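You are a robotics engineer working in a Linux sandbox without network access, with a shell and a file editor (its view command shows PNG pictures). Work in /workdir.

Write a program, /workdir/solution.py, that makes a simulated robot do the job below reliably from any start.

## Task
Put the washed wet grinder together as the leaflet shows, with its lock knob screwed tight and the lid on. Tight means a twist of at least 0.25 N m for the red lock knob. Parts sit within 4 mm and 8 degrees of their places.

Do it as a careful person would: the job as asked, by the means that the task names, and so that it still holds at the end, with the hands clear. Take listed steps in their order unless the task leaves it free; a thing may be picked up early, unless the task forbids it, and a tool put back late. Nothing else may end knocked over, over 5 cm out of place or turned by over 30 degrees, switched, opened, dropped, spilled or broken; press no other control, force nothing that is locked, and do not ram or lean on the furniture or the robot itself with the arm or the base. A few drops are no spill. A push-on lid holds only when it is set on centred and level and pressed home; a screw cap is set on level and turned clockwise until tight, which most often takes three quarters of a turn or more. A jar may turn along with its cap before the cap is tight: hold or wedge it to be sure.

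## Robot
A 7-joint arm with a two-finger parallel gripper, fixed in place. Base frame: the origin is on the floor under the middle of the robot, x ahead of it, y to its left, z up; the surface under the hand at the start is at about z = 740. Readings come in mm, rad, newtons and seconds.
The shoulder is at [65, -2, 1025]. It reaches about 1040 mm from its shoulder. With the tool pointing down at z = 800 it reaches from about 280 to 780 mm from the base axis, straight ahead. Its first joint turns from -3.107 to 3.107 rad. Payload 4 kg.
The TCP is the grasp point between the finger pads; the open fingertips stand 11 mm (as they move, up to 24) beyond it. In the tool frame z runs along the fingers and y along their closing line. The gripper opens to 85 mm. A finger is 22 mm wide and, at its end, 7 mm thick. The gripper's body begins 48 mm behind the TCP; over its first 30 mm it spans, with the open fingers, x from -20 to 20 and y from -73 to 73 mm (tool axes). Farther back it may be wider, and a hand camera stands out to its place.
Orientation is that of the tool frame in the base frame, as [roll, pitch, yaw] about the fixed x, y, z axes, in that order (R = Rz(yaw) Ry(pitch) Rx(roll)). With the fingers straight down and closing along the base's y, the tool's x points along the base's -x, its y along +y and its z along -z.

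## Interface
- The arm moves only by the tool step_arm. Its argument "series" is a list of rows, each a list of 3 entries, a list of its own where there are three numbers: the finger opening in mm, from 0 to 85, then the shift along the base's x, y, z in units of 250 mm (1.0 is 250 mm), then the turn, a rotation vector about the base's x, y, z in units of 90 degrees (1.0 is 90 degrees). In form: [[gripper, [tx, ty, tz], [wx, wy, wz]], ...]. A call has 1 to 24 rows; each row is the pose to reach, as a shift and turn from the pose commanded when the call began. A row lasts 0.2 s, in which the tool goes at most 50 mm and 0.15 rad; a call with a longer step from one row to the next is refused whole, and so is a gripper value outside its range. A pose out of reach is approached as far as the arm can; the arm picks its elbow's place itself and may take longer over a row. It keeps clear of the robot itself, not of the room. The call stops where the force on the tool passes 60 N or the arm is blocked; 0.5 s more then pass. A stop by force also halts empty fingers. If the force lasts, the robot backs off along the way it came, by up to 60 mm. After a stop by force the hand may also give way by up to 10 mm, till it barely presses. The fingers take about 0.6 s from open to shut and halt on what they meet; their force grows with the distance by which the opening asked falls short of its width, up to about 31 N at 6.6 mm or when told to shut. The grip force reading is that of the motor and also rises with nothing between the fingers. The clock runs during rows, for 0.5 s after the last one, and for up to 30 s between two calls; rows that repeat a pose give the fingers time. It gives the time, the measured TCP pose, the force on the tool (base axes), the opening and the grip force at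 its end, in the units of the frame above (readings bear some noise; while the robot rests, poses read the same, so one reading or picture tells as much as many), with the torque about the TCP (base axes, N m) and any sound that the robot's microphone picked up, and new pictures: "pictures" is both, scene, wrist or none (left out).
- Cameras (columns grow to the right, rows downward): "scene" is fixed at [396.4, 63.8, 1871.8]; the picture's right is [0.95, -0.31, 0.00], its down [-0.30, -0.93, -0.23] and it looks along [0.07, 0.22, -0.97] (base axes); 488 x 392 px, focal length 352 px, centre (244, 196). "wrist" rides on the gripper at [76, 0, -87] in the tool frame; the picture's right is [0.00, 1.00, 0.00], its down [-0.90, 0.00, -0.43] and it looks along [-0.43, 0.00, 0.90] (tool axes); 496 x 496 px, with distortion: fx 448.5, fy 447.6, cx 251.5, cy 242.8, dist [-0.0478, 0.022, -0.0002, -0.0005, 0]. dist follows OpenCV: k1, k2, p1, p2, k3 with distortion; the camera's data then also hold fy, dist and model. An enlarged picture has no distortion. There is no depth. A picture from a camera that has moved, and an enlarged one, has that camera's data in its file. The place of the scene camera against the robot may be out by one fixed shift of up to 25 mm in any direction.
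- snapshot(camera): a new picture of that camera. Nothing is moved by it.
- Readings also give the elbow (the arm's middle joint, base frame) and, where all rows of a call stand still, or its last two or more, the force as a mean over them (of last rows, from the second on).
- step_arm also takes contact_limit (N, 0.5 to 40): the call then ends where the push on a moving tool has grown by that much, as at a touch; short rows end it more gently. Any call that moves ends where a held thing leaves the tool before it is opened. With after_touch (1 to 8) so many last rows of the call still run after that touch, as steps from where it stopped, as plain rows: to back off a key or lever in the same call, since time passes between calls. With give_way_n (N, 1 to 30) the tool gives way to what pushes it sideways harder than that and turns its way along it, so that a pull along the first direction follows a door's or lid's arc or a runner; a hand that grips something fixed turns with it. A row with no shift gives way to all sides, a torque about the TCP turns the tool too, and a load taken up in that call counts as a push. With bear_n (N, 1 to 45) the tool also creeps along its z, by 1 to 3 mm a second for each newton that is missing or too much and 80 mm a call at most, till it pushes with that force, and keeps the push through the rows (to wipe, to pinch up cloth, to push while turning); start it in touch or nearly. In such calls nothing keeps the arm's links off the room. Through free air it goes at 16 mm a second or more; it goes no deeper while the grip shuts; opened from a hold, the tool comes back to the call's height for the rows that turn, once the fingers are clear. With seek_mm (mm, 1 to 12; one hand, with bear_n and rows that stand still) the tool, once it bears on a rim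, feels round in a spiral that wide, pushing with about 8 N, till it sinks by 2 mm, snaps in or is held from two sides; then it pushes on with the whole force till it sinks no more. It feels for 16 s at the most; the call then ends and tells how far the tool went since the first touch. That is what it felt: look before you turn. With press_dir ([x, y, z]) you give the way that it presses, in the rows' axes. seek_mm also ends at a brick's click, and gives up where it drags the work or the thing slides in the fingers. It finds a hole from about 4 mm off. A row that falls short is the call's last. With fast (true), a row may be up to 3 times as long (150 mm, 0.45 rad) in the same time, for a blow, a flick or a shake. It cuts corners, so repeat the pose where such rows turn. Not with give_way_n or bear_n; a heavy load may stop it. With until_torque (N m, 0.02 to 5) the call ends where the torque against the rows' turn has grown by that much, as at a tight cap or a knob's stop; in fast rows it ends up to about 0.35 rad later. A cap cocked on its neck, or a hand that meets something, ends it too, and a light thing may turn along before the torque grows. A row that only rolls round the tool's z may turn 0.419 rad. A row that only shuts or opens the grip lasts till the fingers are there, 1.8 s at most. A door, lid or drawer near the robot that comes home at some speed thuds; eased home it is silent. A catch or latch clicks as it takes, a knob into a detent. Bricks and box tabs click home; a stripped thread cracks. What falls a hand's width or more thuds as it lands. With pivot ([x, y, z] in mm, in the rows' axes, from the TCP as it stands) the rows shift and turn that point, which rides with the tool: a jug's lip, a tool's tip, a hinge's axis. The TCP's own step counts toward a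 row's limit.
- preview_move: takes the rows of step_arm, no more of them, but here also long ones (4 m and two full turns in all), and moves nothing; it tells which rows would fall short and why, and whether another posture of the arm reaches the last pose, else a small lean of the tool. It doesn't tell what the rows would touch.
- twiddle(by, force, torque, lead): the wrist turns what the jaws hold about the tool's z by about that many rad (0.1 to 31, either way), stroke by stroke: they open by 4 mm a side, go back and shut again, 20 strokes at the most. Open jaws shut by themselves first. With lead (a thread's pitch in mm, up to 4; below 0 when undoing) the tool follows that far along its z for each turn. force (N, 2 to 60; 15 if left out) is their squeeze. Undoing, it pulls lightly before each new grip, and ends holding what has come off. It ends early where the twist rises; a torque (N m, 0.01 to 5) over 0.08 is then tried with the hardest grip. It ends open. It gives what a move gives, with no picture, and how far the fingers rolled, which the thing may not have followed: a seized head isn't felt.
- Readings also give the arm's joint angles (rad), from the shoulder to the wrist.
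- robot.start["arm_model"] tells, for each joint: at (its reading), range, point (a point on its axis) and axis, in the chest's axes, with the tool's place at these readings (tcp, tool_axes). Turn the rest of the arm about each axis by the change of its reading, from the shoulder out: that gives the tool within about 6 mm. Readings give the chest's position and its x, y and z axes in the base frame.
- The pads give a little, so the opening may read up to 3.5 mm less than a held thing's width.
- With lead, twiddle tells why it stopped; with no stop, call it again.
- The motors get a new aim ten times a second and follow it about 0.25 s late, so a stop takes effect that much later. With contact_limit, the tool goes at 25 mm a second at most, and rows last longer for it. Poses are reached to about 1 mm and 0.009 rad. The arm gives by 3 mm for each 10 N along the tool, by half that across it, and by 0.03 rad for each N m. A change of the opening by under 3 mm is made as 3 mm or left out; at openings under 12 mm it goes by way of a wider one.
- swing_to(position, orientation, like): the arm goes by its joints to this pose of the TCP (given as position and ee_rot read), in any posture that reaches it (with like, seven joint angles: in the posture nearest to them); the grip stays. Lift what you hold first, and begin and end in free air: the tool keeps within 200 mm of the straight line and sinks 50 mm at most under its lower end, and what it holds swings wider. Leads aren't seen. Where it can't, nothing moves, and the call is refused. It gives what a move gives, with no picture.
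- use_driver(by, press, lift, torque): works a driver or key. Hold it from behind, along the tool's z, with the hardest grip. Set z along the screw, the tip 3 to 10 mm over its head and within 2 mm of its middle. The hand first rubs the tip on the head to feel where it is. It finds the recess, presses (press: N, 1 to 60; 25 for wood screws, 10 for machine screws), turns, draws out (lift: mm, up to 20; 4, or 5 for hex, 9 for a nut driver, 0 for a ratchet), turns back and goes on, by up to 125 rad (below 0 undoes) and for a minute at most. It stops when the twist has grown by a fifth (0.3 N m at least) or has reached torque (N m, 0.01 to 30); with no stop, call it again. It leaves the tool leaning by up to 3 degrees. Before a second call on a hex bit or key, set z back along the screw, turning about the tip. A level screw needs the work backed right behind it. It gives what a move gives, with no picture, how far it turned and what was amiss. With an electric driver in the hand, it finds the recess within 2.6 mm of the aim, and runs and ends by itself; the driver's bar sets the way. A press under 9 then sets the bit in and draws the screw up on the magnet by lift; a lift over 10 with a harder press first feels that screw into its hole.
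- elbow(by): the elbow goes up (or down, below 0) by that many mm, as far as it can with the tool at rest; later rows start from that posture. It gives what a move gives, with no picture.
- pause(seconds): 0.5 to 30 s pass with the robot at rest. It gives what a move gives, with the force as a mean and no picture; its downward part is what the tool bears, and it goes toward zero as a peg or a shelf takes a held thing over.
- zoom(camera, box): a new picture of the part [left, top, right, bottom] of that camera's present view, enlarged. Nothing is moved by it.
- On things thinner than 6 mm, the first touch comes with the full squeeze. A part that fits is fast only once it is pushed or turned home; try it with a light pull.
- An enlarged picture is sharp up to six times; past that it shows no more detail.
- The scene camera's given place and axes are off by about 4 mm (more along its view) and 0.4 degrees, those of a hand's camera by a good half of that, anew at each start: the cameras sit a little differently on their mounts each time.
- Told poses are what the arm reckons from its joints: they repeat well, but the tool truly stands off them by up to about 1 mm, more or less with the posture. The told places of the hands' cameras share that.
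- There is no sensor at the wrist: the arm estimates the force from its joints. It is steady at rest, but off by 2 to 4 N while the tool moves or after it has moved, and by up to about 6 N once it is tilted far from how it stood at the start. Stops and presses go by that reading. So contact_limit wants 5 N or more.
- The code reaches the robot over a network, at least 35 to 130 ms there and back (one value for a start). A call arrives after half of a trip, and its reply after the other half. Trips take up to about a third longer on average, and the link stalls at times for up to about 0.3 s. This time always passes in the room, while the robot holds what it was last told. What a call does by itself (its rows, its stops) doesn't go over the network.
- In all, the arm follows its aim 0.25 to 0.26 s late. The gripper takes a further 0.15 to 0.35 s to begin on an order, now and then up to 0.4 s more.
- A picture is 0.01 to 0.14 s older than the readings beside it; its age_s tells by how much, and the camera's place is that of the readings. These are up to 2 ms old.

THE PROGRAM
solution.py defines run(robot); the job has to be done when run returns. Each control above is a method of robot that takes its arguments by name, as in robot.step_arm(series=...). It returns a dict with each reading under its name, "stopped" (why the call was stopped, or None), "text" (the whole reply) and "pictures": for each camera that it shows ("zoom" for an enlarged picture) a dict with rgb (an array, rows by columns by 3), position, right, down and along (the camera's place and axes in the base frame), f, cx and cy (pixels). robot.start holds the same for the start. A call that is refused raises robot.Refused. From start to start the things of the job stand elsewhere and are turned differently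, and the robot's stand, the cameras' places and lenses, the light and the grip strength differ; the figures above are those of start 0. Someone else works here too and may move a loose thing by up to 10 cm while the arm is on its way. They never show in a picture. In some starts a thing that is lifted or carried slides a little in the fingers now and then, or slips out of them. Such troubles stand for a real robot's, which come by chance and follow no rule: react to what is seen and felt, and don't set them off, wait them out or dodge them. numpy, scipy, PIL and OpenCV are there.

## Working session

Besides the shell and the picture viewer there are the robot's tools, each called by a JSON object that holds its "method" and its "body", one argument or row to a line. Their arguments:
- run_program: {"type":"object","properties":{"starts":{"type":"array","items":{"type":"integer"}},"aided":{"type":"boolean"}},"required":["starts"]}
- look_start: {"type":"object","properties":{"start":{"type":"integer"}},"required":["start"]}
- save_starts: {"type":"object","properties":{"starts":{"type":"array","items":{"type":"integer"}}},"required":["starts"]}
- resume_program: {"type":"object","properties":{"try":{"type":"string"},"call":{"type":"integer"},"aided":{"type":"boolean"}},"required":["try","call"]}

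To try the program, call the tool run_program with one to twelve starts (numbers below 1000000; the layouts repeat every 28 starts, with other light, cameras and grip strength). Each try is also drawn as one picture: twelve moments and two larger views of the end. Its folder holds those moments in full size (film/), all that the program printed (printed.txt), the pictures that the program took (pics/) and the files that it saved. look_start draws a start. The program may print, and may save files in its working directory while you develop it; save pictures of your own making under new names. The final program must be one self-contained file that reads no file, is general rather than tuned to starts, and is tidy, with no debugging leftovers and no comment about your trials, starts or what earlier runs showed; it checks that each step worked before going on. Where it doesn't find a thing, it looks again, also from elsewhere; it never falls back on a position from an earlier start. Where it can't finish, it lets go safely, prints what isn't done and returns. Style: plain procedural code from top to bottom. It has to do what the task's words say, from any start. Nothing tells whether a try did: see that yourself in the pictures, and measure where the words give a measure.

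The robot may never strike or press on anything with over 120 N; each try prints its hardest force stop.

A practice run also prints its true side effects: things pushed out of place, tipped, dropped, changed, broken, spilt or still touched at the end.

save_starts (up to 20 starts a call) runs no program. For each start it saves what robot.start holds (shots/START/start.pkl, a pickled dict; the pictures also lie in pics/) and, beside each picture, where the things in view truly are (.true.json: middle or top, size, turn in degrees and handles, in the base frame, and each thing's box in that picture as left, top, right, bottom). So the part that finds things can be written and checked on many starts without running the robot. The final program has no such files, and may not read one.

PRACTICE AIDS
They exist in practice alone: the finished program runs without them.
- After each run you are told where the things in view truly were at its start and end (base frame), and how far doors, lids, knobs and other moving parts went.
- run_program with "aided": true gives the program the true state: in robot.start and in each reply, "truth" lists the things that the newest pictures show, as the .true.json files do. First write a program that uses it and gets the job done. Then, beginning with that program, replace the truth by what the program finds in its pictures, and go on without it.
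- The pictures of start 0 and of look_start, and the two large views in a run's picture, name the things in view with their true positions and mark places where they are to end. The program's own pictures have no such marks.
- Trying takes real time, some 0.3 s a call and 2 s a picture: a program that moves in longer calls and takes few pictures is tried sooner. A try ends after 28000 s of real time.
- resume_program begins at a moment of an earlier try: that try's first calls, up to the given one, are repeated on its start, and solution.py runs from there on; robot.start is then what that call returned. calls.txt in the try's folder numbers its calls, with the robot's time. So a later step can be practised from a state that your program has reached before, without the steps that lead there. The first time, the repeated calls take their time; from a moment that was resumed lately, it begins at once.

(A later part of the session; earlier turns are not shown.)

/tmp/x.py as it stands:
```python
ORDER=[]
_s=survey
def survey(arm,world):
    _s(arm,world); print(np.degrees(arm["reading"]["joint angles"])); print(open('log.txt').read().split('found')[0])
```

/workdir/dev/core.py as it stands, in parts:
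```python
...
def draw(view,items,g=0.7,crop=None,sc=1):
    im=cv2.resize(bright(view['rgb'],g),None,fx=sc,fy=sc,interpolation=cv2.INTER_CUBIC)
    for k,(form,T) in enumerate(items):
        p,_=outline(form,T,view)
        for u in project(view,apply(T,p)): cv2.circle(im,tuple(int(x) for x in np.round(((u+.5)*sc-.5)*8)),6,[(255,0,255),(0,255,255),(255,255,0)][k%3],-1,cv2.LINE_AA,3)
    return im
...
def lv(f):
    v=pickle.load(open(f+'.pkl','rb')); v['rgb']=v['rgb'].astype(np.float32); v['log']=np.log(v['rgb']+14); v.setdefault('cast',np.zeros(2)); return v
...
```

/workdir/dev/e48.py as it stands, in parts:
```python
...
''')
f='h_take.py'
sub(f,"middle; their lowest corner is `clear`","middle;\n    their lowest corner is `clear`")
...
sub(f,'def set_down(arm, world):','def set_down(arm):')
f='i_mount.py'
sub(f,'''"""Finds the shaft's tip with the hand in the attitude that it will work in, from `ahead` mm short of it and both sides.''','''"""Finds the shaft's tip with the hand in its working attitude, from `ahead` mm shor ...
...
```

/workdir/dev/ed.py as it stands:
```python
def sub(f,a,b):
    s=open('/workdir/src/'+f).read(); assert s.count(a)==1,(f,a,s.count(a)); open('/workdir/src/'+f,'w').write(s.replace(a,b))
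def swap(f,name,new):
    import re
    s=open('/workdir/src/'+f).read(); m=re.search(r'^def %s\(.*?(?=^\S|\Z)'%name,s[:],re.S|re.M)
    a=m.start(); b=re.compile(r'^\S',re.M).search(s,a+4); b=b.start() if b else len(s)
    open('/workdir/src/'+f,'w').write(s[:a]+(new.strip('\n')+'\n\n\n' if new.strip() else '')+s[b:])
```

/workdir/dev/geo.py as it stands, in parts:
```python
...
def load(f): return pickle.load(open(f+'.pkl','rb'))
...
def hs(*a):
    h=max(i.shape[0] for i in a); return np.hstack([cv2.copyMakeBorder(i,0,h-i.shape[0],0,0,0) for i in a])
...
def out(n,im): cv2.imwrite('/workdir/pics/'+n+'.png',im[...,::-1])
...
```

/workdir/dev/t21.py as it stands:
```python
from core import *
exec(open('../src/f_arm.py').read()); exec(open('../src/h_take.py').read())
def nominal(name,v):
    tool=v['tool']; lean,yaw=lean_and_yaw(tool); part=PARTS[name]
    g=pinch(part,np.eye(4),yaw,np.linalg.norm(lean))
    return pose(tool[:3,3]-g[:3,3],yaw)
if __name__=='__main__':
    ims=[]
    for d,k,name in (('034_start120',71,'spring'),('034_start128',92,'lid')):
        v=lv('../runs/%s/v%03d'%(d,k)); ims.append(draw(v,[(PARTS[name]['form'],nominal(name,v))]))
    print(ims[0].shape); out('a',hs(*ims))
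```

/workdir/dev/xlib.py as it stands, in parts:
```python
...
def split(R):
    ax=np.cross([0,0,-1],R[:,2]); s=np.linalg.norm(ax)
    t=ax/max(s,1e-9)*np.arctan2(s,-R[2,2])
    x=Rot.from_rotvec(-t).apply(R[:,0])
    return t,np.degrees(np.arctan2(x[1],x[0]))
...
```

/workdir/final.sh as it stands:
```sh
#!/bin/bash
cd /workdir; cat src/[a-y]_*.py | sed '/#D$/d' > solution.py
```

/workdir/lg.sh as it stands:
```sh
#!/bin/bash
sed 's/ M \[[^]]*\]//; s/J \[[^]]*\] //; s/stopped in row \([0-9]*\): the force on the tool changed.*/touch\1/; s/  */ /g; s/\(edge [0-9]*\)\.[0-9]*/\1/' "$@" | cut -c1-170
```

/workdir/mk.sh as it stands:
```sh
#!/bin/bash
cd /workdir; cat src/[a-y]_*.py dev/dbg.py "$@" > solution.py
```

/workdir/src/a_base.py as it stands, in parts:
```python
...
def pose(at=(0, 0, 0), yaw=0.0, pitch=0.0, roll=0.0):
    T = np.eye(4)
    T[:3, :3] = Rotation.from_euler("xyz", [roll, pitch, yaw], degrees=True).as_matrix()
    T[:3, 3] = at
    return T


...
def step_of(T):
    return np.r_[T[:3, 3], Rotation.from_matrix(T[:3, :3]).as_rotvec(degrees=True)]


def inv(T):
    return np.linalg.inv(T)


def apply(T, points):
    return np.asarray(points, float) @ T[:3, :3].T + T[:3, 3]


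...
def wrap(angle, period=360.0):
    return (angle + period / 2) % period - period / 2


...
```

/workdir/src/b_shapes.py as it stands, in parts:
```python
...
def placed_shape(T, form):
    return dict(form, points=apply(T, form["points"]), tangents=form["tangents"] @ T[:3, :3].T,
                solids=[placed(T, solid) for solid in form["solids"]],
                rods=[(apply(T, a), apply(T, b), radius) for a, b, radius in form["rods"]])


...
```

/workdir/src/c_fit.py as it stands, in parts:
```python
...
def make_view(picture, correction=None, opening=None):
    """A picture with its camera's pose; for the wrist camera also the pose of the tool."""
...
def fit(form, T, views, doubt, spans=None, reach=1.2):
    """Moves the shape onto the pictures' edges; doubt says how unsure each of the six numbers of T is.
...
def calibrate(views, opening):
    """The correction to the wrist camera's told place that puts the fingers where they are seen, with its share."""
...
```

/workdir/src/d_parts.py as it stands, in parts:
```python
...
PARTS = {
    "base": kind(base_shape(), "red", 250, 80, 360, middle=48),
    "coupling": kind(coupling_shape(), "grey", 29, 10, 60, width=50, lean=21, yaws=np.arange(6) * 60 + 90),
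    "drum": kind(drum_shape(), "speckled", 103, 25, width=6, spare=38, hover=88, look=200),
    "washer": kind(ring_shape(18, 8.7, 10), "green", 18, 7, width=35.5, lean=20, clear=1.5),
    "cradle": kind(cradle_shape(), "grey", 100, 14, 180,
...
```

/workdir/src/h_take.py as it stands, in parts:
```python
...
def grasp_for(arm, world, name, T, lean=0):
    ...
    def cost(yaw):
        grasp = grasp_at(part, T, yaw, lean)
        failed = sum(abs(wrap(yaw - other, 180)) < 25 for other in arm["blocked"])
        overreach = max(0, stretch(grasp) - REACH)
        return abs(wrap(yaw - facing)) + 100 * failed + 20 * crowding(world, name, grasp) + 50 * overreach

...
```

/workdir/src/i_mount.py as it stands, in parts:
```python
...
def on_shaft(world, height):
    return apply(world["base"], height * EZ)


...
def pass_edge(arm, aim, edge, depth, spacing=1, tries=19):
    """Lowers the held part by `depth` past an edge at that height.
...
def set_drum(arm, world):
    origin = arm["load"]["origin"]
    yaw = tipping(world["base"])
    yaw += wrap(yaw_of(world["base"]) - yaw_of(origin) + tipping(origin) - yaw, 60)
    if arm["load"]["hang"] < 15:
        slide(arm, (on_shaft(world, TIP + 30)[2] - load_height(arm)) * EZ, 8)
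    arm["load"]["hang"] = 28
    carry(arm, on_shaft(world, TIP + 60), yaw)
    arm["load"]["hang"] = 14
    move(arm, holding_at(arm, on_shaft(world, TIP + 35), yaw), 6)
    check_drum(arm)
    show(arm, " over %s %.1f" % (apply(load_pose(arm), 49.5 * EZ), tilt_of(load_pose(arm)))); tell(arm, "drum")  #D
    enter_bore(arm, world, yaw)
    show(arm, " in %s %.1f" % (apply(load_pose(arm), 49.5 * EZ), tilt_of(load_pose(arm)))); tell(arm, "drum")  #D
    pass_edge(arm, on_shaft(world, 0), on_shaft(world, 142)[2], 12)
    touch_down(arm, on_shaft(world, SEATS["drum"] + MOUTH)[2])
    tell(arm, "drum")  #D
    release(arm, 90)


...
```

View /workdir/runs/044_start200/film.png

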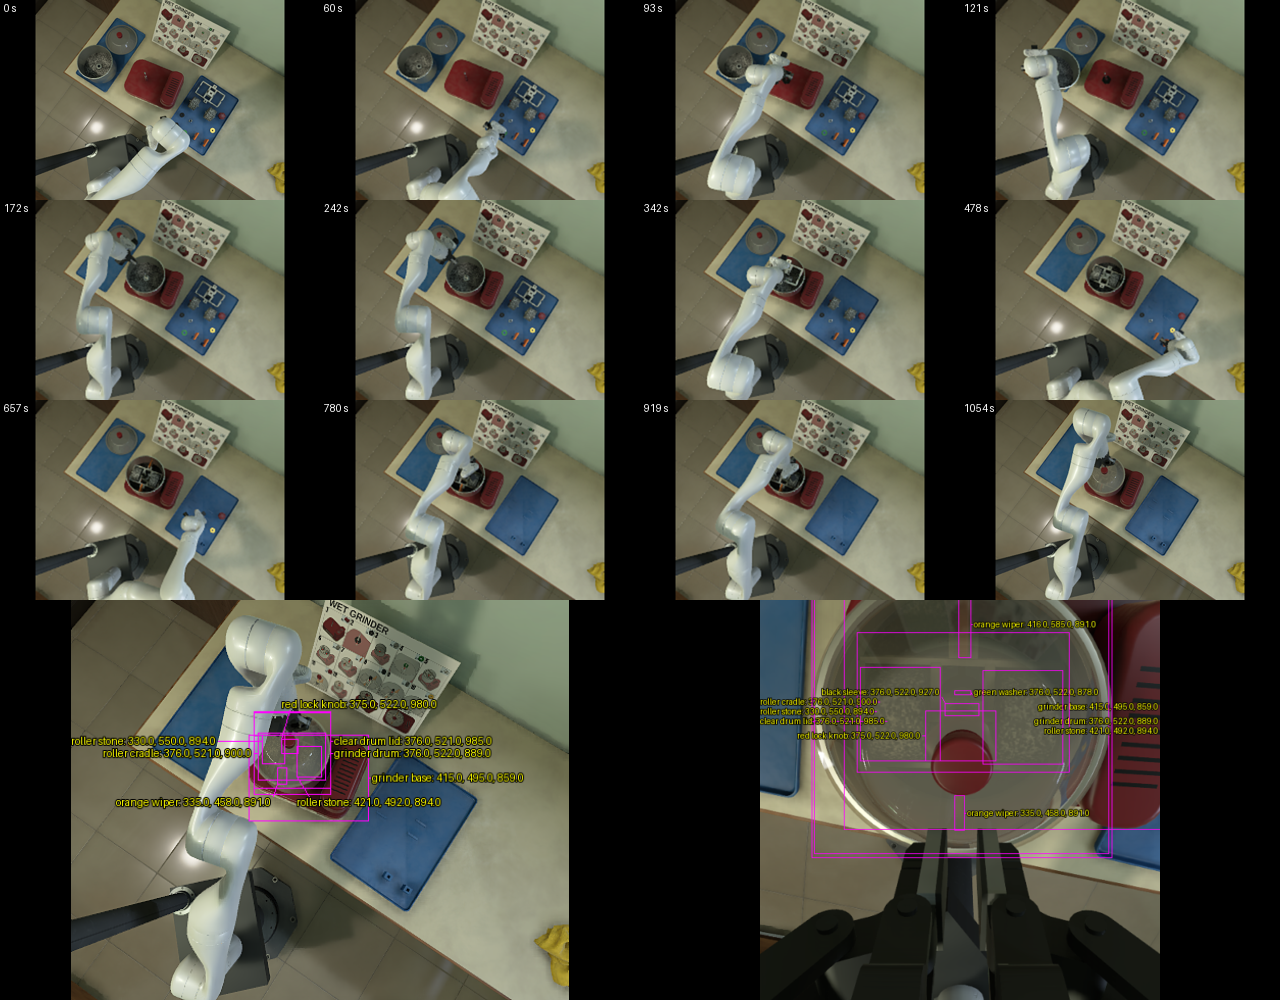

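```bash
cd /workdir && cp solution.py solution_044.py && cp -r src src_044b && ls runs/044_start201/pics/*.png | sed 's#.*/##; s/.png//' | tr '\n' ' '; echo; ls runs/044_start200/pics/*.png | sed 's#.*/##; s/.png//' | head -30| tr '\n' ' '; awk '$2+0>85 && $2+0<240{printf "%s:%s%s ",$1,int($2),($4=="step_arm"?"":substr($4,1,2))}' runs/044_start200/calls.txt
```

```text
000_scene 000_wrist 001_wrist 005_zoom 006_zoom 007_scene 009_wrist 012_wrist 014_wrist 016_wrist 019_wrist 021_wrist 024_wrist 026_zoom 037_zoom 039_zoom 040_zoom 054_zoom 056_zoom 059_wrist 062_zoom 074_wrist 089_zoom 091_zoom 099_wrist 101_zoom 110_zoom 112_zoom 113_zoom 126_zoom 128_zoom 131_wrist 133_zoom 142_zoom 144_zoom 145_zoom 158_zoom 160_zoom 164_wrist 166_zoom 175_zoom 187_zoom 189_zoom 190_zoom 192_wrist 194_zoom 203_zoom 215_zoom 217_zoom 218_zoom 222_wrist 224_wrist 226_zoom 235_zoom 237_zoom 248_zoom 250_zoom 259_wrist 261_wrist 263_zoom 272_zoom 274_zoom 283_zoom 285_zoom 291_wrist 294_zoom 296_wrist 298_wrist 300_zoom 307_wrist 309_zoom 317_wrist 319_zoom 326_wrist 328_zoom 337_zoom 339_zoom 340_zoom 350_zoom 352_zoom 355_wrist 357_zoom 365_zoom 367_zoom 368_zoom 378_zoom 380_zoom 382_wrist 384_zoom 393_zoom 395_zoom 396_zoom 406_zoom 408_zoom 410_wrist 412_zoom 421_zoom 423_zoom 424_zoom 433_zoom 435_zoom 487_wrist 489_zoom 496_zoom 504_zoom 506_zoom 
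000_scene 000_wrist 001_wrist 005_zoom 006_zoom 007_scene 009_wrist 012_wrist 014_wrist 016_wrist 019_wrist 022_wrist 024_zoom 035_zoom 037_zoom 038_zoom 054_zoom 056_zoom 059_wrist 062_zoom 074_wrist 153_zoom 156_zoom 163_wrist 165_zoom 174_zoom 176_zoom 177_zoom 190_zoom 192_zoom 37:85 38:87 39:89 40:91 41:93 42:94 43:94zo 44:95 45:95zo 46:99 47:99sn 48:104 49:104zo 50:106 51:110 52:111 53:113 54:116 55:120 56:125 57:127 58:127sn 59:128 60:133 61:134 62:136 63:136 64:142 65:146 66:146 67:147 68:151 69:152 70:153 71:156 72:157 73:158 74:161 75:162 76:163 77:167 78:167 79:168 80:172 81:173 82:174 83:177 84:178 85:179 86:183 87:183 88:184 89:188 90:189 91:189 92:193 93:194 94:195 95:198 96:199 97:200 98:204 99:205 100:205 101:209 102:210 103:211 104:215 105:215 106:216 107:220 108:221 109:221 110:225 111:226 112:227 113:231 114:232 115:233 116:236 117:237 118:238 
```

```bash
cd /workdir/dev && python - <<'E' 2>&1 | tail -5
from core import *
from PIL import Image
I=lambda f:np.array(Image.open('../runs/'+f+'.png').convert('RGB').resize((496,496)))
out('a',hs(I('044_start201/pics/291_wrist'),I('044_start201/pics/298_wrist'),I('044_start201/pics/326_wrist')))
E
ls ../runs/044_start200/film; awk '$2+0>238 && $2+0<290{printf "%s:%s%s ",$1,int($2),($4=="step_arm"?"":substr($4,1,2))}' ../runs/044_start200/calls.txt
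```

```text
00_0s.png
01_60s.png
02_93s.png
03_121s.png
04_172s.png
05_242s.png
06_342s.png
07_478s.png
08_657s.png
09_780s.png
10_919s.png
11_1054s.png
118:238 119:242 120:242 121:246 122:248 123:249 124:252 125:253 126:253zo 127:254 128:255zo 129:258 130:261 131:265 132:267 133:272 134:272sn 135:276 136:276zo 137:277 138:279 139:280 140:282 141:284 142:288 143:289 144:289zo 
```

View /workdir/pics/a.png

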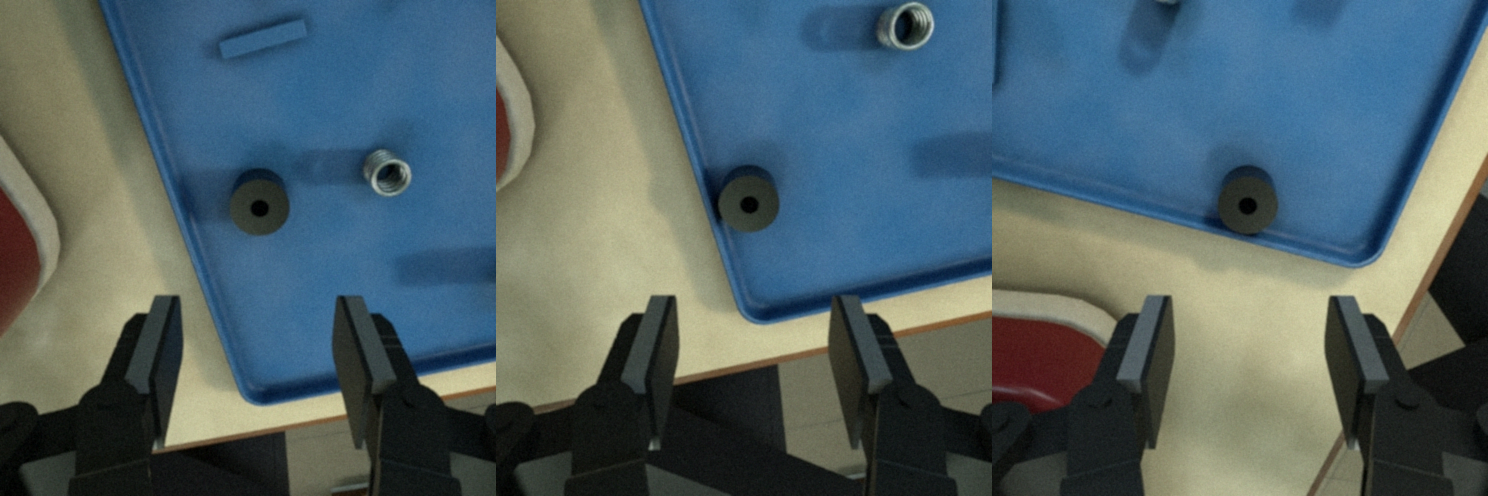

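```bash
cd /workdir/dev && cat > e49.py <<'E'
from ed import *
sub('h_take.py','''        failed = sum(abs(wrap(yaw - other, 180)) < 25 for other in arm["blocked"])
''','''        untried = min((abs(wrap(yaw - other, 180)) for other in arm["blocked"]), default=0)
''')
sub('h_take.py','+ 100 * failed +','- 2 * untried +')
E
python e49.py; cd ..; echo 'ORDER=ORDER[:2]' > /tmp/x.py; ./mk.sh /tmp/x.py
```

```text
(no output)
```

{"method": "run_program", "body": {
  "starts": [200],
  "aided": true
}}

```text
start 200: the program ran to its end; ended at 280 s after 143 calls; force stops 0; side effects: none; picture: runs/045_start200/film.png
truly, at the start (base frame, mm): grinder base middle [415.0, 495.0, 859.0], turned -35.0 degrees; black drive coupling middle [495.0, 207.0, 751.0], turned -47.0 degrees; grinder drum middle [89.0, 687.0, 806.0], turned -44.0 degrees; green washer middle [543.0, 156.0, 749.0], turned -47.0 degrees; roller cradle middle [765.0, 366.0, 761.0], turned -47.0 degrees; black sleeve middle [553.0, 269.0, 754.0], turned -47.0 degrees; coil spring middle [598.0, 222.0, 755.0], turned -47.0 degrees; brass collar middle [723.0, 134.0, 748.0], turned -47.0 degrees; clear drum lid middle [259.0, 862.0, 783.0], turned -44.0 degrees; roller stone middle [640.0, 324.0, 784.0], turned -47.0 degrees; orange wiper middle [603.0, 123.0, 777.0], turned -47.0 degrees; roller stone middle [723.0, 236.0, 784.0], turned -47.0 degrees; orange wiper middle [651.0, 72.0, 777.0], turned -47.0 degrees; red lock knob middle [801.0, 211.0, 756.0], turned -47.0 degrees; blue tray middle [684.0, 248.0, 762.0], turned -47.0 degrees
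truly, at the end (base frame, mm): grinder base middle [415.0, 495.0, 859.0], turned -35.0 degrees; black drive coupling middle [375.0, 522.0, 832.0], turned -35.0 degrees; grinder drum middle [376.0, 522.0, 889.0], turned -98.0 degrees; green washer middle [543.0, 156.0, 749.0], turned -47.0 degrees; roller cradle middle [765.0, 366.0, 761.0], turned -47.0 degrees; black sleeve middle [553.0, 269.0, 754.0], turned -47.0 degrees; brass collar middle [723.0, 134.0, 748.0], turned -47.0 degrees; clear drum lid middle [259.0, 862.0, 783.0], turned -44.0 degrees; roller stone middle [640.0, 324.0, 784.0], turned -47.0 degrees; orange wiper middle [603.0, 123.0, 777.0], turned -47.0 degrees; roller stone middle [723.0, 236.0, 784.0], turned -47.0 degrees; orange wiper middle [651.0, 72.0, 777.0], turned -47.0 degrees; red lock knob middle [801.0, 211.0, 756.0], turned -47.0 degrees
The drum, attempt 1: it would not go in.
The drum, attempt 2: it slipped out of the fingers.
The grinder is put together, with its knob tight and its lid on.
```

```bash
cd /workdir && awk '/^== drum/{f=1} f' runs/045_start200/log.txt | ./lg.sh; grep -h "CAUGHT 882" runs/03[3-9]*/log.txt runs/04[0-2]*/log.txt | wc -l
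```

```text
== drum 99.7
 cand drum [ 88.3 687.4 743. ] 0 1.52 -0.01
 cand drum [ 88.3 687.4 743. ] 0 1.50 -0.01
 fit 15 [ 87.7 687.1 743.6] yaw -44.4 tilt 0.0 share 0.94 moved [-0.2 -0.6 -0. -0. 0. 0. ]
 shut t119 [-16.8, 699.8, 823.5] F [1.5, -0.8, 1.4] g 4.9 17.7 j3/7 [-21. -22.] 
 tipped t123 [56.2, 665.2, 923.0] F [-2.9, -1.3, -1.1] g 3.2 16.0 j3/7 [-48. 4.] 
 lifted t127 [42.4, 589.9, 1049.9] F [1.6, -0.9, -15.6] g 8.4 19.0 j3/7 [-49. -3.] 
TRUE drum ([122.0, 580.0, 977.0], -49.0, 32)
 wall 16 share 0.61 moved [ -4.2 -13.4 -0.7 -1.4 -0.1 0. ]
 over [ 366.4 513.7 1050.4] 20.4 t135 [325.6, 595.8, 1105.4] F [1.4, -0.5, -16.1] g 13.3 17.1 j3/7 [-29. -39.] 
TRUE drum ([369.0, 517.0, 1045.0], -99.0, 22)
 in [372.7 523.6 971.8] 0.6 t143 [329.4, 619.1, 992.4] F [-0.6, 1.1, -6.6] g 7.5 19.9 j3/7 [-17. -43.] 
TRUE drum ([381.0, 526.0, 939.0], -92.0, 9)
 CAUGHT 881 [2 1] [2.4 1.4] z 881.4 [-1.6, -3.6, 3.0]
 CAUGHT 881 [3 2] [2.4 1.4] z 884.4 [-1.9, -4.7, -5.1]
 CAUGHT 881 [3 1] [2.4 1.4] z 884.3 [-1.6, -5.5, -5.7]
 CAUGHT 881 [2 2] [2.4 1.4] z 884.9 [0.0, -5.9, -6.9]
 CAUGHT 881 [1 1] [2.4 1.4] z 884.5 [0.1, -6.3, -7.1]
 CAUGHT 881 [4 2] [2.4 1.4] z 885.0 [-0.8, -6.8, -6.6]
 CAUGHT 881 [1 0] [2.4 1.4] z 884.9 [-1.1, -4.0, -7.6]
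 CAUGHT 881 [4 3] [2.4 1.4] z 884.9 [-0.5, -6.2, -6.1]
 CAUGHT 881 [2 0] [2.4 1.4] z 885.0 [0.1, -4.5, -6.7]
 CAUGHT 881 [3 3] [2.4 1.4] z 885.7 [-1.0, -6.2, -8.0]
 CAUGHT 881 [0 0] [2.4 1.4] z 885.0 [-0.9, -4.5, -7.1]
 CAUGHT 881 [5 3] [2.4 1.4] z 886.3 [-0.8, -5.5, -6.6]
 CAUGHT 881 [4 1] [2.4 1.4] z 886.0 [-0.7, -3.3, -7.7]
 CAUGHT 881 [1 2] [2.4 1.4] z 885.6 [0.2, -5.9, -7.7]
 CAUGHT 881 [5 2] [2.4 1.4] z 886.2 [0.3, -5.2, -7.4]
 CAUGHT 881 [0 1] [2.4 1.4] z 885.8 [-0.2, -5.3, -7.6]
 CAUGHT 881 [ 0 -1] [2.4 1.4] z 886.3 [0.1, -4.2, -8.7]
 CAUGHT 881 [3 0] [2.4 1.4] z 886.6 [-0.6, -4.8, -7.4]
 CAUGHT 881 [ 1 -1] [2.4 1.4] z 886.3 [-0.3, -3.9, -7.6]
MISHAP it would not go in t251 [328.9, 616.8, 957.3] F [-1.4, -3.8, -9.3] g 7.2 19.4 j3/7 [-13. -45.] 
TRUE drum ([377.0, 522.0, 890.0], -97.0, 1)
STOP t254 [332.9, 618.3, 1074.8] F [1.8, 0.3, -0.4] g 0.0 16.0 j3/7 [-12. -39.] stopped in row 13: the held thing left the tool; the commanded pose is now the measured on
MISHAP it slipped out of the fingers t254 [332.9, 618.3, 1074.8] F [1.8, 0.3, -0.4] g 0.0 16.0 j3/7 [-12. -39.] stopped in row 13: the held thing left the tool; the comma
TRUE drum ([376.0, 522.0, 889.0], -98.0, 0)
 fit 18 [375.3 521.6 825.7] yaw -34.6 tilt 0.9 share 0.80 moved [ 0.8 0.5 -0.5 0.2 -0.9 -0. ]
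 fit 18 [376. 522.1 825.9] yaw -34.6 tilt 1.7 share 0.80 moved [ 1. 1.4 -0.3 1.3 -1.2 -0. ]
CHECK drum share 0.80 [ 0.8 0.5 -0.5 0.2 -0.9 -0. ] colour 0.43
 off [ 0.5 0.1 -0.5] 0.9
 FEEL -0.1 [1.9, -0.8, 2.0]
TRUE drum ([376.0, 522.0, 889.0], -98.0, 0)
20
```

```bash
cd /workdir/dev && cat > t46.py <<'E'
import glob,re,sys,numpy as np
num=lambda l:[float(x) for x in re.findall(r'-?\d+\.?\d*',l)]
R={}
for d in sorted(glob.glob('../runs/%s_start*'%sys.argv[1])+glob.glob('../runs/%s_start*'%sys.argv[2])):
  try:
    L=open(d+'/log.txt').read().split('\n')
    g=lambda l:num(l.split(' g ')[1])[:2]
    F=g([l for l in L if l.startswith(' shut')][0])[1]
    k=[i for i,l in enumerate(L) if l.startswith(' tipped')][0]
    o=[i for i,l in enumerate(L) if l.startswith(' over')][0]; n=[i for i,l in enumerate(L) if l.startswith(' in ')][0]
    R[d.split('start')[1]]=(F,'%s F%.0f gaps %.1f %.1f %.1f %.1f tilt %d %d %d  slid y%.0f over %.0f in %.0f'%(d[8:11]+d.split('start')[1].rjust(4),F,g(L[k])[0],g(L[k+1])[0],g(L[o])[0],g(L[n])[0],num(L[k+2])[-1],num(L[o+1])[-1],num(L[n+1])[-1],num(L[o-1])[3],num(L[o])[2]-num(L[o+1])[2],num(L[n])[2]-num(L[n+1])[2]))
  except Exception as e: pass
print(len(R))
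S=sorted(R.values())
for F,s in S[:14]+S[14::6]: print(s)
E
python t46.py '03[4-9]' '04[0-5]'
```

```text
33
045 200 F20 gaps 3.2 8.4 13.3 7.5 tilt 32 22 9  slid y-13 over 5 in 33
038 127 F21 gaps 3.0 8.5 8.9 10.0 tilt 31 19 2  slid y-10 over 4 in 9
038 130 F23 gaps 5.6 7.7 8.0 10.9 tilt 32 18 3  slid y-3 over 1 in 7
038 128 F23 gaps 5.7 7.3 7.5 9.1 tilt 31 19 3  slid y-5 over 3 in 11
038 120 F24 gaps 2.9 7.7 8.3 11.2 tilt 31 19 4  slid y-8 over 4 in 7
038 133 F24 gaps 5.7 7.2 7.6 10.6 tilt 32 19 3  slid y-6 over 3 in 8
039 140 F24 gaps 2.8 8.0 8.4 11.6 tilt 31 19 4  slid y-6 over 2 in 7
038 131 F25 gaps 2.9 7.6 7.9 9.6 tilt 32 19 3  slid y-1 over 5 in 9
034 123 F25 gaps 2.9 6.8 8.1 11.7 tilt 30 18 4  slid y-13 over 0 in 6
034 125 F26 gaps 4.0 7.2 8.8 10.4 tilt 30 18 4  slid y-15 over 1 in 5
040 138 F26 gaps 5.3 6.5 6.5 6.8 tilt 32 19 3  slid y-1 over 3 in 4
038 134 F27 gaps 3.6 6.0 8.4 8.8 tilt 29 19 1  slid y-4 over 1 in 4
034 124 F28 gaps 5.2 7.6 7.9 7.9 tilt 32 18 3  slid y-8 over 2 in 3
039 143 F29 gaps 3.1 5.3 7.1 8.1 tilt 28 17 2  slid y-2 over 1 in 4
038 129 F31 gaps 3.9 4.4 5.5 6.4 tilt 30 17 2  slid y1 over 2 in 3
039 135 F34 gaps 5.1 6.8 6.8 7.3 tilt 31 18 1  slid y-3 over 2 in 3
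042 150 F38 gaps 3.5 5.6 5.9 5.9 tilt 29 16 1  slid y4 over 0 in 0
038 132 F45 gaps 4.3 5.9 5.9 6.5 tilt 29 17 1  slid y3 over 1 in 0
```

```bash
cd /workdir && for d in runs/02[5-9]_* runs/03* runs/04[0-2]*; do [ -f $d/log.txt ] && awk -v d=$d '/^==/{s=$2} s=="drum" && /CAUGHT|caught/{print d, $0}' $d/log.txt; done | ./lg.sh | head; for d in runs/03[89]* runs/04[0-2]*; do awk '/^==/{s=$2} s=="drum" && /^ low/{printf "%s ", $2}' $d/log.txt; done; cd dev; python - <<'E' 2>&1 | tail -3
from core import *
out('a',hs(draw(lv('../runs/045_start200/v016'),[]),draw(lv('../runs/042_start150/v%03d'%int([l for l in open('../runs/042_start150/log.txt') if l.startswith('  wall')][0].split()[1])),[]))[::2,::2])
E
```

```text
runs/025_start107 CAUGHT 868 [-1 1] [-0.9 0.9] z 866.9 [3.0, -0.5, -15.1]
runs/026_start114 CAUGHT 868 [-1 2] [-1.3 1.6] z 866.1 [2.1, -1.5, -17.4]
runs/026_start114 CAUGHT 868 [-1 1] [-1.3 1.6] z 866.2 [2.0, -1.8, -16.4]
runs/026_start114 CAUGHT 868 [-2 2] [-1.3 1.6] z 864.7 [3.5, -2.0, -15.8]
runs/026_start114 CAUGHT 868 [-2 1] [-1.3 1.6] z 864.1 [2.0, -2.8, -15.8]
runs/026_start115 CAUGHT 868 [1 0] [0.9 0.5] z 868.3 [2.9, -2.6, -15.3]
runs/026_start115 CAUGHT 868 [1 1] [0.9 0.5] z 864.9 [3.0, -1.8, -15.0]
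runs/026_start115 CAUGHT 868 [0 0] [0.9 0.5] z 865.1 [3.9, -1.5, -14.6]
runs/026_start115 CAUGHT 868 [0 1] [0.9 0.5] z 864.6 [3.4, -2.4, -16.4]
runs/026_start115 CAUGHT 868 [2 0] [0.9 0.5] z 864.5 [2.5, -1.4, -16.3]
844.0 841.9 851.1 849.9 840.8 845.6 846.5 839.7 846.2 843.2 840.3 842.4 841.2 845.3 843.8 840.7 843.0 840.8 845.6 841.1 842.2 841.5 840.3 840.8 843.1 842.8 840.1 840.1 839.1 839.6 862.8 
```

View /workdir/pics/a.png

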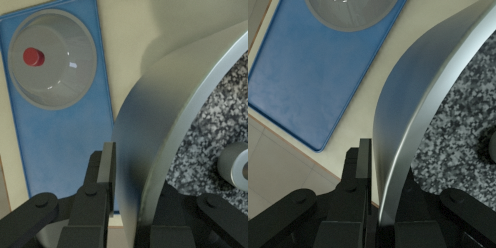

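{"method": "save_starts", "body": {
  "starts": [207,160,161,162,163,164,165,166,167,168,169,170,171,172,173,174,175,176,177,178]
}}

```text
shots/207: start.pkl, pics/000_scene.true.json, pics/000_wrist.true.json
shots/160: start.pkl, pics/000_scene.true.json, pics/000_wrist.true.json
shots/161: start.pkl, pics/000_scene.true.json, pics/000_wrist.true.json
shots/162: start.pkl, pics/000_scene.true.json, pics/000_wrist.true.json
shots/163: start.pkl, pics/000_scene.true.json, pics/000_wrist.true.json
shots/164: start.pkl, pics/000_scene.true.json, pics/000_wrist.true.json
shots/165: start.pkl, pics/000_scene.true.json, pics/000_wrist.true.json
shots/166: start.pkl, pics/000_scene.true.json, pics/000_wrist.true.json
shots/167: start.pkl, pics/000_scene.true.json, pics/000_wrist.true.json
shots/168: start.pkl, pics/000_scene.true.json, pics/000_wrist.true.json
shots/169: start.pkl, pics/000_scene.true.json, pics/000_wrist.true.json
shots/170: start.pkl, pics/000_scene.true.json, pics/000_wrist.true.json
shots/171: start.pkl, pics/000_scene.true.json, pics/000_wrist.true.json
shots/172: start.pkl, pics/000_scene.true.json, pics/000_wrist.true.json
shots/173: start.pkl, pics/000_scene.true.json, pics/000_wrist.true.json
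shots/174: start.pkl, pics/000_scene.true.json, pics/000_wrist.true.json
shots/175: start.pkl, pics/000_scene.true.json, pics/000_wrist.true.json
shots/176: start.pkl, pics/000_scene.true.json, pics/000_wrist.true.json
shots/177: start.pkl, pics/000_scene.true.json, pics/000_wrist.true.json
shots/178: start.pkl, pics/000_scene.true.json, pics/000_wrist.true.json
```

```bash
cd /workdir/dev && cat > e50.py <<'E'
from ed import *
sub('i_mount.py','''    pass_edge(arm, on_shaft(world, 0), on_shaft(world, 142)[2], 12)
''','''    try:
        pass_edge(arm, on_shaft(world, 0), on_shaft(world, 142)[2], 12, tries=5)
    except Mishap:
        # It may have slid down the fingers onto its seat. The shaft holds it now, so it is let go and looked at.
        if not arm["load"]:
            raise
''')
E
python e50.py; cd ..; python - <<'E'
import pickle,glob,numpy as np
np.set_printoptions(precision=0,suppress=True,linewidth=160)
for k in [207]+list(range(160,179)):
    s=pickle.load(open('shots/%d/start.pkl'%k,'rb')); j=np.degrees(s['joint angles'])
    if abs(j[2])>50 or k==207: print(k,s['position'],j,s['elbow'])
E
head -8 runs/044_start207/calls.txt
```

```text
207 [149.0, 345.4, 1120.5] [ 75.   6.  -0.  87.   0.  88. 105.] [75.8, 40.0, 1443.0]
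162 [436.2, 145.5, 1032.3] [-16.  21. -52.  92.  17.  76. 142.] [200.9, -49.0, 1418.0]
163 [471.5, -136.0, 1042.5] [  16.   22.   51.   87.  -17.   79. -144.] [216.9, 37.9, 1414.0]
167 [364.1, 94.4, 1142.0] [119. -21.  75.  90.  20.  95. 138.] [137.0, -120.0, 1420.8]
177 [456.1, -60.2, 1034.9] [  46.   34.   90.   95.  -35.   86. -133.] [238.9, 166.0, 1367.8]
178 [372.3, -55.7, 1140.8] [  65.   26.  113.   90.  -24.  100. -133.] [155.0, 166.0, 1399.9]
1 0.1 s snapshot
2 1.5 s step_arm
3 7.7 s swing_to
4 7.7 s zoom
5 7.8 s zoom
6 8.2 s snapshot
7 11.8 s step_arm
8 11.8 s snapshot
```

```bash
cd /workdir && ./final.sh && awk 'length>120' solution.py; python -c "
exec(open('solution.py').read()); print('ok')"; diff solution_044.py solution.py
```

```text
ok
1044c1044
<         failed = sum(abs(wrap(yaw - other, 180)) < 25 for other in arm["blocked"])
---
>         untried = min((abs(wrap(yaw - other, 180)) for other in arm["blocked"]), default=0)
1046c1046
<         return abs(wrap(yaw - facing)) + 100 * failed + 20 * crowding(world, name, grasp) + 50 * overreach
---
>         return abs(wrap(yaw - facing)) - 2 * untried + 20 * crowding(world, name, grasp) + 50 * overreach
1343c1343,1348
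<     pass_edge(arm, on_shaft(world, 0), on_shaft(world, 142)[2], 12)
---
>     try:
>         pass_edge(arm, on_shaft(world, 0), on_shaft(world, 142)[2], 12, tries=5)
>     except Mishap:
>         # It may have slid down the fingers onto its seat. The shaft holds it now, so it is let go and looked at.
>         if not arm["load"]:
>             raise
```

{"method": "run_program", "body": {
  "starts": [200,201,167,178]
}}

```text
start 200: the program ran to its end; ended at 437 s after 230 calls; force stops 0; side effects: none; picture: runs/047_start200/film.png
truly, at the start (base frame, mm): grinder base middle [415.0, 495.0, 859.0], turned -35.0 degrees; black drive coupling middle [495.0, 207.0, 751.0], turned -47.0 degrees; grinder drum middle [89.0, 687.0, 806.0], turned -44.0 degrees; green washer middle [543.0, 156.0, 749.0], turned -47.0 degrees; roller cradle middle [765.0, 366.0, 761.0], turned -47.0 degrees; black sleeve middle [553.0, 269.0, 754.0], turned -47.0 degrees; coil spring middle [598.0, 222.0, 755.0], turned -47.0 degrees; brass collar middle [723.0, 134.0, 748.0], turned -47.0 degrees; clear drum lid middle [259.0, 862.0, 783.0], turned -44.0 degrees; roller stone middle [640.0, 324.0, 784.0], turned -47.0 degrees; orange wiper middle [603.0, 123.0, 777.0], turned -47.0 degrees; roller stone middle [723.0, 236.0, 784.0], turned -47.0 degrees; orange wiper middle [651.0, 72.0, 777.0], turned -47.0 degrees; red lock knob middle [801.0, 211.0, 756.0], turned -47.0 degrees; blue tray middle [684.0, 248.0, 762.0], turned -47.0 degrees
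truly, at the end (base frame, mm): grinder base middle [415.0, 495.0, 859.0], turned -35.0 degrees; grinder drum middle [376.0, 523.0, 889.0], turned -95.0 degrees; roller cradle middle [376.0, 522.0, 900.0], turned -35.0 degrees; black sleeve middle [553.0, 269.0, 754.0], turned -47.0 degrees; coil spring middle [598.0, 222.0, 755.0], turned -47.0 degrees; brass collar middle [723.0, 133.0, 748.0], turned -47.0 degrees; clear drum lid middle [259.0, 862.0, 783.0], turned -44.0 degrees; roller stone middle [420.0, 493.0, 894.0], turned -35.0 degrees; orange wiper middle [603.0, 123.0, 777.0], turned -47.0 degrees; roller stone middle [685.0, 170.0, 779.0], turned 75.0 degrees; orange wiper middle [651.0, 72.0, 777.0], turned -47.0 degrees; red lock knob middle [802.0, 211.0, 756.0], turned -47.0 degrees; blue tray middle [684.0, 248.0, 762.0], turned -47.0 degrees
The stone, attempt 1: it is not seen in the fingers.
The stone, attempt 2: it is not seen in the fingers.
The stone, attempt 3: it slipped out of the fingers.
Stopped: the stone was not found. Not done: stone, wiper, wiper, sleeve, spring, collar, knob, lid.

start 201: the program ran to its end; ended at 974 s after 460 calls; force stops 0; side effects: none; picture: runs/047_start201/film.png
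truly, at the start (base frame, mm): grinder base middle [291.0, 475.0, 859.0], turned -35.0 degrees; black drive coupling middle [389.0, 156.0, 751.0], turned -45.0 degrees; grinder drum middle [-53.0, 665.0, 806.0], turned -48.0 degrees; green washer middle [438.0, 106.0, 749.0], turned -45.0 degrees; roller cradle middle [654.0, 322.0, 761.0], turned -45.0 degrees; black sleeve middle [445.0, 219.0, 754.0], turned -45.0 degrees; coil spring middle [491.0, 173.0, 755.0], turned -45.0 degrees; brass collar middle [619.0, 88.0, 748.0], turned -45.0 degrees; clear drum lid middle [128.0, 829.0, 783.0], turned -48.0 degrees; roller stone middle [531.0, 276.0, 784.0], turned -45.0 degrees; orange wiper middle [499.0, 75.0, 777.0], turned -45.0 degrees; roller stone middle [616.0, 191.0, 784.0], turned -45.0 degrees; orange wiper middle [549.0, 25.0, 777.0], turned -45.0 degrees; red lock knob middle [695.0, 168.0, 756.0], turned -45.0 degrees
truly, at the end (base frame, mm): grinder base middle [291.0, 475.0, 859.0], turned -35.0 degrees; grinder drum middle [252.0, 503.0, 889.0], turned -96.0 degrees; green washer middle [252.0, 502.0, 878.0], turned -9.0 degrees; roller cradle middle [251.0, 502.0, 900.0], turned -33.0 degrees; black sleeve middle [251.0, 502.0, 927.0], turned -108.0 degrees; clear drum lid middle [252.0, 504.0, 985.0], turned -56.0 degrees; roller stone middle [298.0, 473.0, 894.0], turned -34.0 degrees; orange wiper middle [292.0, 565.0, 891.0], turned -33.0 degrees; roller stone middle [206.0, 531.0, 894.0], turned 147.0 degrees; orange wiper middle [211.0, 439.0, 891.0], turned 147.0 degrees; red lock knob middle [252.0, 503.0, 980.0], turned 33.0 degrees
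The grinder is put together, with its knob tight and its lid on.

start 167: the program ran to its end; ended at 924 s after 433 calls; force stops 0; side effects: none; picture: runs/047_start167/film.png
truly, at the start (base frame, mm): grinder base middle [429.0, 314.0, 859.0], turned -35.0 degrees; black drive coupling middle [530.0, 14.0, 751.0], turned -45.0 degrees; grinder drum middle [84.0, 526.0, 806.0], turned -46.0 degrees; green washer middle [580.0, -35.0, 749.0], turned -45.0 degrees; roller cradle middle [795.0, 180.0, 761.0], turned -45.0 degrees; black sleeve middle [587.0, 78.0, 754.0], turned -45.0 degrees; coil spring middle [633.0, 32.0, 755.0], turned -45.0 degrees; brass collar middle [760.0, -53.0, 748.0], turned -45.0 degrees; clear drum lid middle [261.0, 694.0, 783.0], turned -46.0 degrees; roller stone middle [672.0, 135.0, 784.0], turned -45.0 degrees; orange wiper middle [641.0, -66.0, 777.0], turned -45.0 degrees; roller stone middle [757.0, 50.0, 784.0], turned -45.0 degrees; orange wiper middle [690.0, -116.0, 777.0], turned -45.0 degrees; red lock knob middle [837.0, 26.0, 756.0], turned -45.0 degrees
truly, at the end (base frame, mm): grinder base middle [429.0, 314.0, 859.0], turned -35.0 degrees; grinder drum middle [389.0, 342.0, 889.0], turned -102.0 degrees; green washer middle [390.0, 341.0, 878.0], turned 15.0 degrees; roller cradle middle [389.0, 341.0, 900.0], turned -31.0 degrees; black sleeve middle [388.0, 341.0, 927.0], turned -87.0 degrees; clear drum lid middle [389.0, 342.0, 985.0], turned -74.0 degrees; roller stone middle [344.0, 368.0, 894.0], turned 149.0 degrees; orange wiper middle [351.0, 277.0, 891.0], turned 149.0 degrees; roller stone middle [437.0, 312.0, 894.0], turned -33.0 degrees; orange wiper middle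 [428.0, 405.0, 891.0], turned -31.0 degrees; red lock knob middle [389.0, 341.0, 980.0], turned 46.0 degrees
The grinder is put together, with its knob tight and its lid on.

start 178: the program ran to its end; ended at 939 s after 439 calls; force stops 0; side effects: none; picture: runs/047_start178/film.png
truly, at the start (base frame, mm): grinder base middle [396.0, 456.0, 859.0], turned -58.0 degrees; black drive coupling middle [503.0, 133.0, 751.0], turned -46.0 degrees; grinder drum middle [51.0, 638.0, 806.0], turned -44.0 degrees; green washer middle [551.0, 82.0, 749.0], turned -46.0 degrees; roller cradle middle [771.0, 293.0, 761.0], turned -46.0 degrees; black sleeve middle [561.0, 195.0, 754.0], turned -46.0 degrees; coil spring middle [606.0, 148.0, 755.0], turned -46.0 degrees; brass collar middle [731.0, 60.0, 748.0], turned -46.0 degrees; clear drum lid middle [221.0, 813.0, 783.0], turned -44.0 degrees; roller stone middle [647.0, 250.0, 784.0], turned -46.0 degrees; orange wiper middle [611.0, 49.0, 777.0], turned -46.0 degrees; roller stone middle [730.0, 163.0, 784.0], turned -46.0 degrees; orange wiper middle [660.0, -1.0, 777.0], turned -46.0 degrees; red lock knob middle [809.0, 138.0, 756.0], turned -46.0 degrees
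truly, at the end (base frame, mm): grinder base middle [396.0, 456.0, 859.0], turned -58.0 degrees; grinder drum middle [370.0, 498.0, 889.0], turned -57.0 degrees; green washer middle [370.0, 497.0, 878.0], turned -24.0 degrees; roller cradle middle [370.0, 497.0, 900.0], turned -55.0 degrees; black sleeve middle [371.0, 497.0, 927.0], turned -127.0 degrees; clear drum lid middle [371.0, 496.0, 985.0], turned -64.0 degrees; roller stone middle [400.0, 453.0, 894.0], turned -56.0 degrees; orange wiper middle [309.0, 454.0, 891.0], turned 125.0 degrees; roller stone middle [339.0, 541.0, 894.0], turned 124.0 degrees; orange wiper middle [432.0, 540.0, 891.0], turned -55.0 degrees; red lock knob middle [370.0, 497.0, 980.0], turned 14.0 degrees
The grinder is put together, with its knob tight and its lid on.
```

```bash
cd /workdir && ls runs/047_start200/pics/*.png | sed 's#.*/##; s/.png//' | tail -32 | tr '\n' ' '; awk '$2+0>345{printf "%s:%s%s ",$1,int($2),($4=="step_arm"?"":substr($4,1,2))}' runs/047_start200/calls.txt; cd dev; python - <<'E' 2>&1 | tail -5
from core import *
from PIL import Image
F=sorted(glob.glob('../runs/047_start200/pics/*.png')); Z=[i for i,f in enumerate(F) if 'zoom' in f]
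I=lambda f:np.array(Image.open(f).convert('RGB').resize((400,400)))
print([F[i][-12:] for i in (Z[-3],Z[-2],Z[-1],Z[-1]+1)])
out('a',hs(*[I(F[i]) for i in (Z[-3],Z[-2],Z[-1],Z[-1]+1)]))
E
```

```text
147_zoom 156_zoom 158_zoom 159_zoom 175_zoom 177_zoom 180_wrist 183_zoom 190_zoom 206_zoom 208_zoom 209_zoom 211_wrist 213_zoom 222_zoom 224_zoom 231_wrist 233_wrist 236_wrist 238_wrist 240_wrist 242_wrist 244_wrist 246_wrist 248_wrist 251_wrist 253_wrist 255_wrist 257_wrist 259_wrist 261_wrist 263_wrist 184:347 185:348 186:350 187:352 188:357 189:362 190:362zo 191:364 192:364zo 193:372 194:375 195:377 196:381 197:386 198:386sn 199:388 200:388sn 201:393 202:393sn 203:395 204:395sn 205:397 206:397sn 207:399 208:399sn 209:401 210:401sn 211:403 212:403sn 213:411 214:411sn 215:413 216:414sn 217:416 218:416sn 219:418 220:418sn 221:420 222:420sn 223:423 224:423sn 225:430 226:430sn 227:432 228:432sn 229:435 230:436 ['213_zoom.png', '222_zoom.png', '224_zoom.png', '31_wrist.png']
```

View /workdir/pics/a.png

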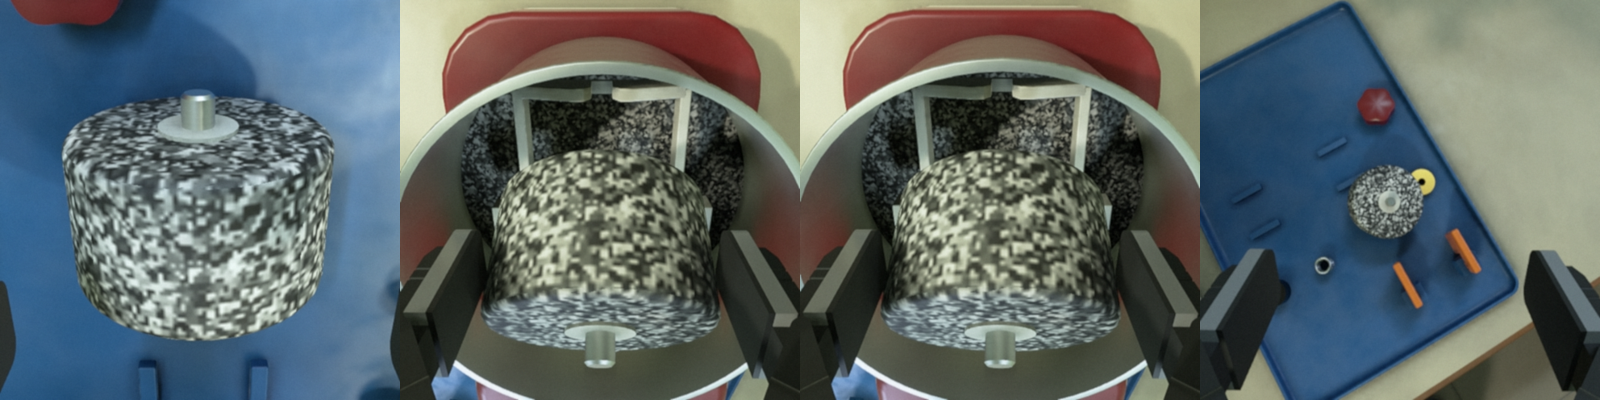

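```bash
cd /workdir/dev && cat > t47.py <<'E'
from t21 import *
import json
from PIL import Image
np.set_printoptions(precision=1)
def pv(f,corr,op):
    p=json.load(open(f+'.json')); p['rgb']=np.array(Image.open(f+'.png').convert('RGB')); return make_view(p,corr,op)
d='../runs/047_start200/pics/'
corr,s=calibrate([pv(d+k,np.eye(4),85) for k in ('005_zoom','006_zoom')],85.3)
for k in ('190_zoom','222_zoom'):
    v=pv(d+k,corr,79); tool=v['tool']; H=inv(tool)@nominal('stone',v); f=placed_shape(H,PARTS['stone']['form']); c=H[:3,3]
    R=sorted([fit(f,tool@pose((0,0,z))@pose(c,0,p)@pose(-c),[v],[6,1,6,.7,6,1.5],[7,0,3,0,2.5,0]) for z in (0,5,10,15) for p in range(-35,36,5)],key=lambda r:-r[1])
    for B,b in R[:3]: print(k,'%.2f'%b,(apply(inv(tool)@B,c)-c),step_of(inv(tool)@B)[3:])
E
python t47.py 2>&1 | tail
```

```text
190_zoom 0.75 [0.2 0.2 1. ] [-0.   0.9 -0.1]
190_zoom 0.75 [0.2 0.2 1. ] [-0.   0.9 -0.1]
190_zoom 0.75 [0.2 0.2 1. ] [-0.   0.8 -0.1]
222_zoom 0.43 [-2.8  0.1 16.4] [-0.  -2.7 -0. ]
222_zoom 0.42 [ 3.5 -0.1 16.6] [  0.  -35.7  -0. ]
222_zoom 0.40 [-1.3 -0.2 12.5] [  0.  -32.4   0. ]
```

```bash
cd /workdir/dev && sed -i "s/for k in ('190_zoom','222_zoom')/for k in ('222_zoom',)/; s/for z in (0,5,10,15) for p in range(-35,36,5)/for z in (5,10,15,20,25) for p in range(-45,21,4)/; s/\[7,0,3,0,2.5,0\]/[12,0,3,0,2,0]/" t47.py && echo "out('a',hs(*[draw(v,[(f,B)]) for B,b in R[:2]]))" >> t47.py && python t47.py 2>&1 | tail
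```

```text
222_zoom 0.47 [-4.9 -0.2 10.4] [  0.  -39.8   0. ]
222_zoom 0.46 [-4.8 -0.2 10.3] [ -0.  -39.4   0.1]
222_zoom 0.46 [-5.4 -0.1 10.1] [  0.1 -39.6  -0.2]
```

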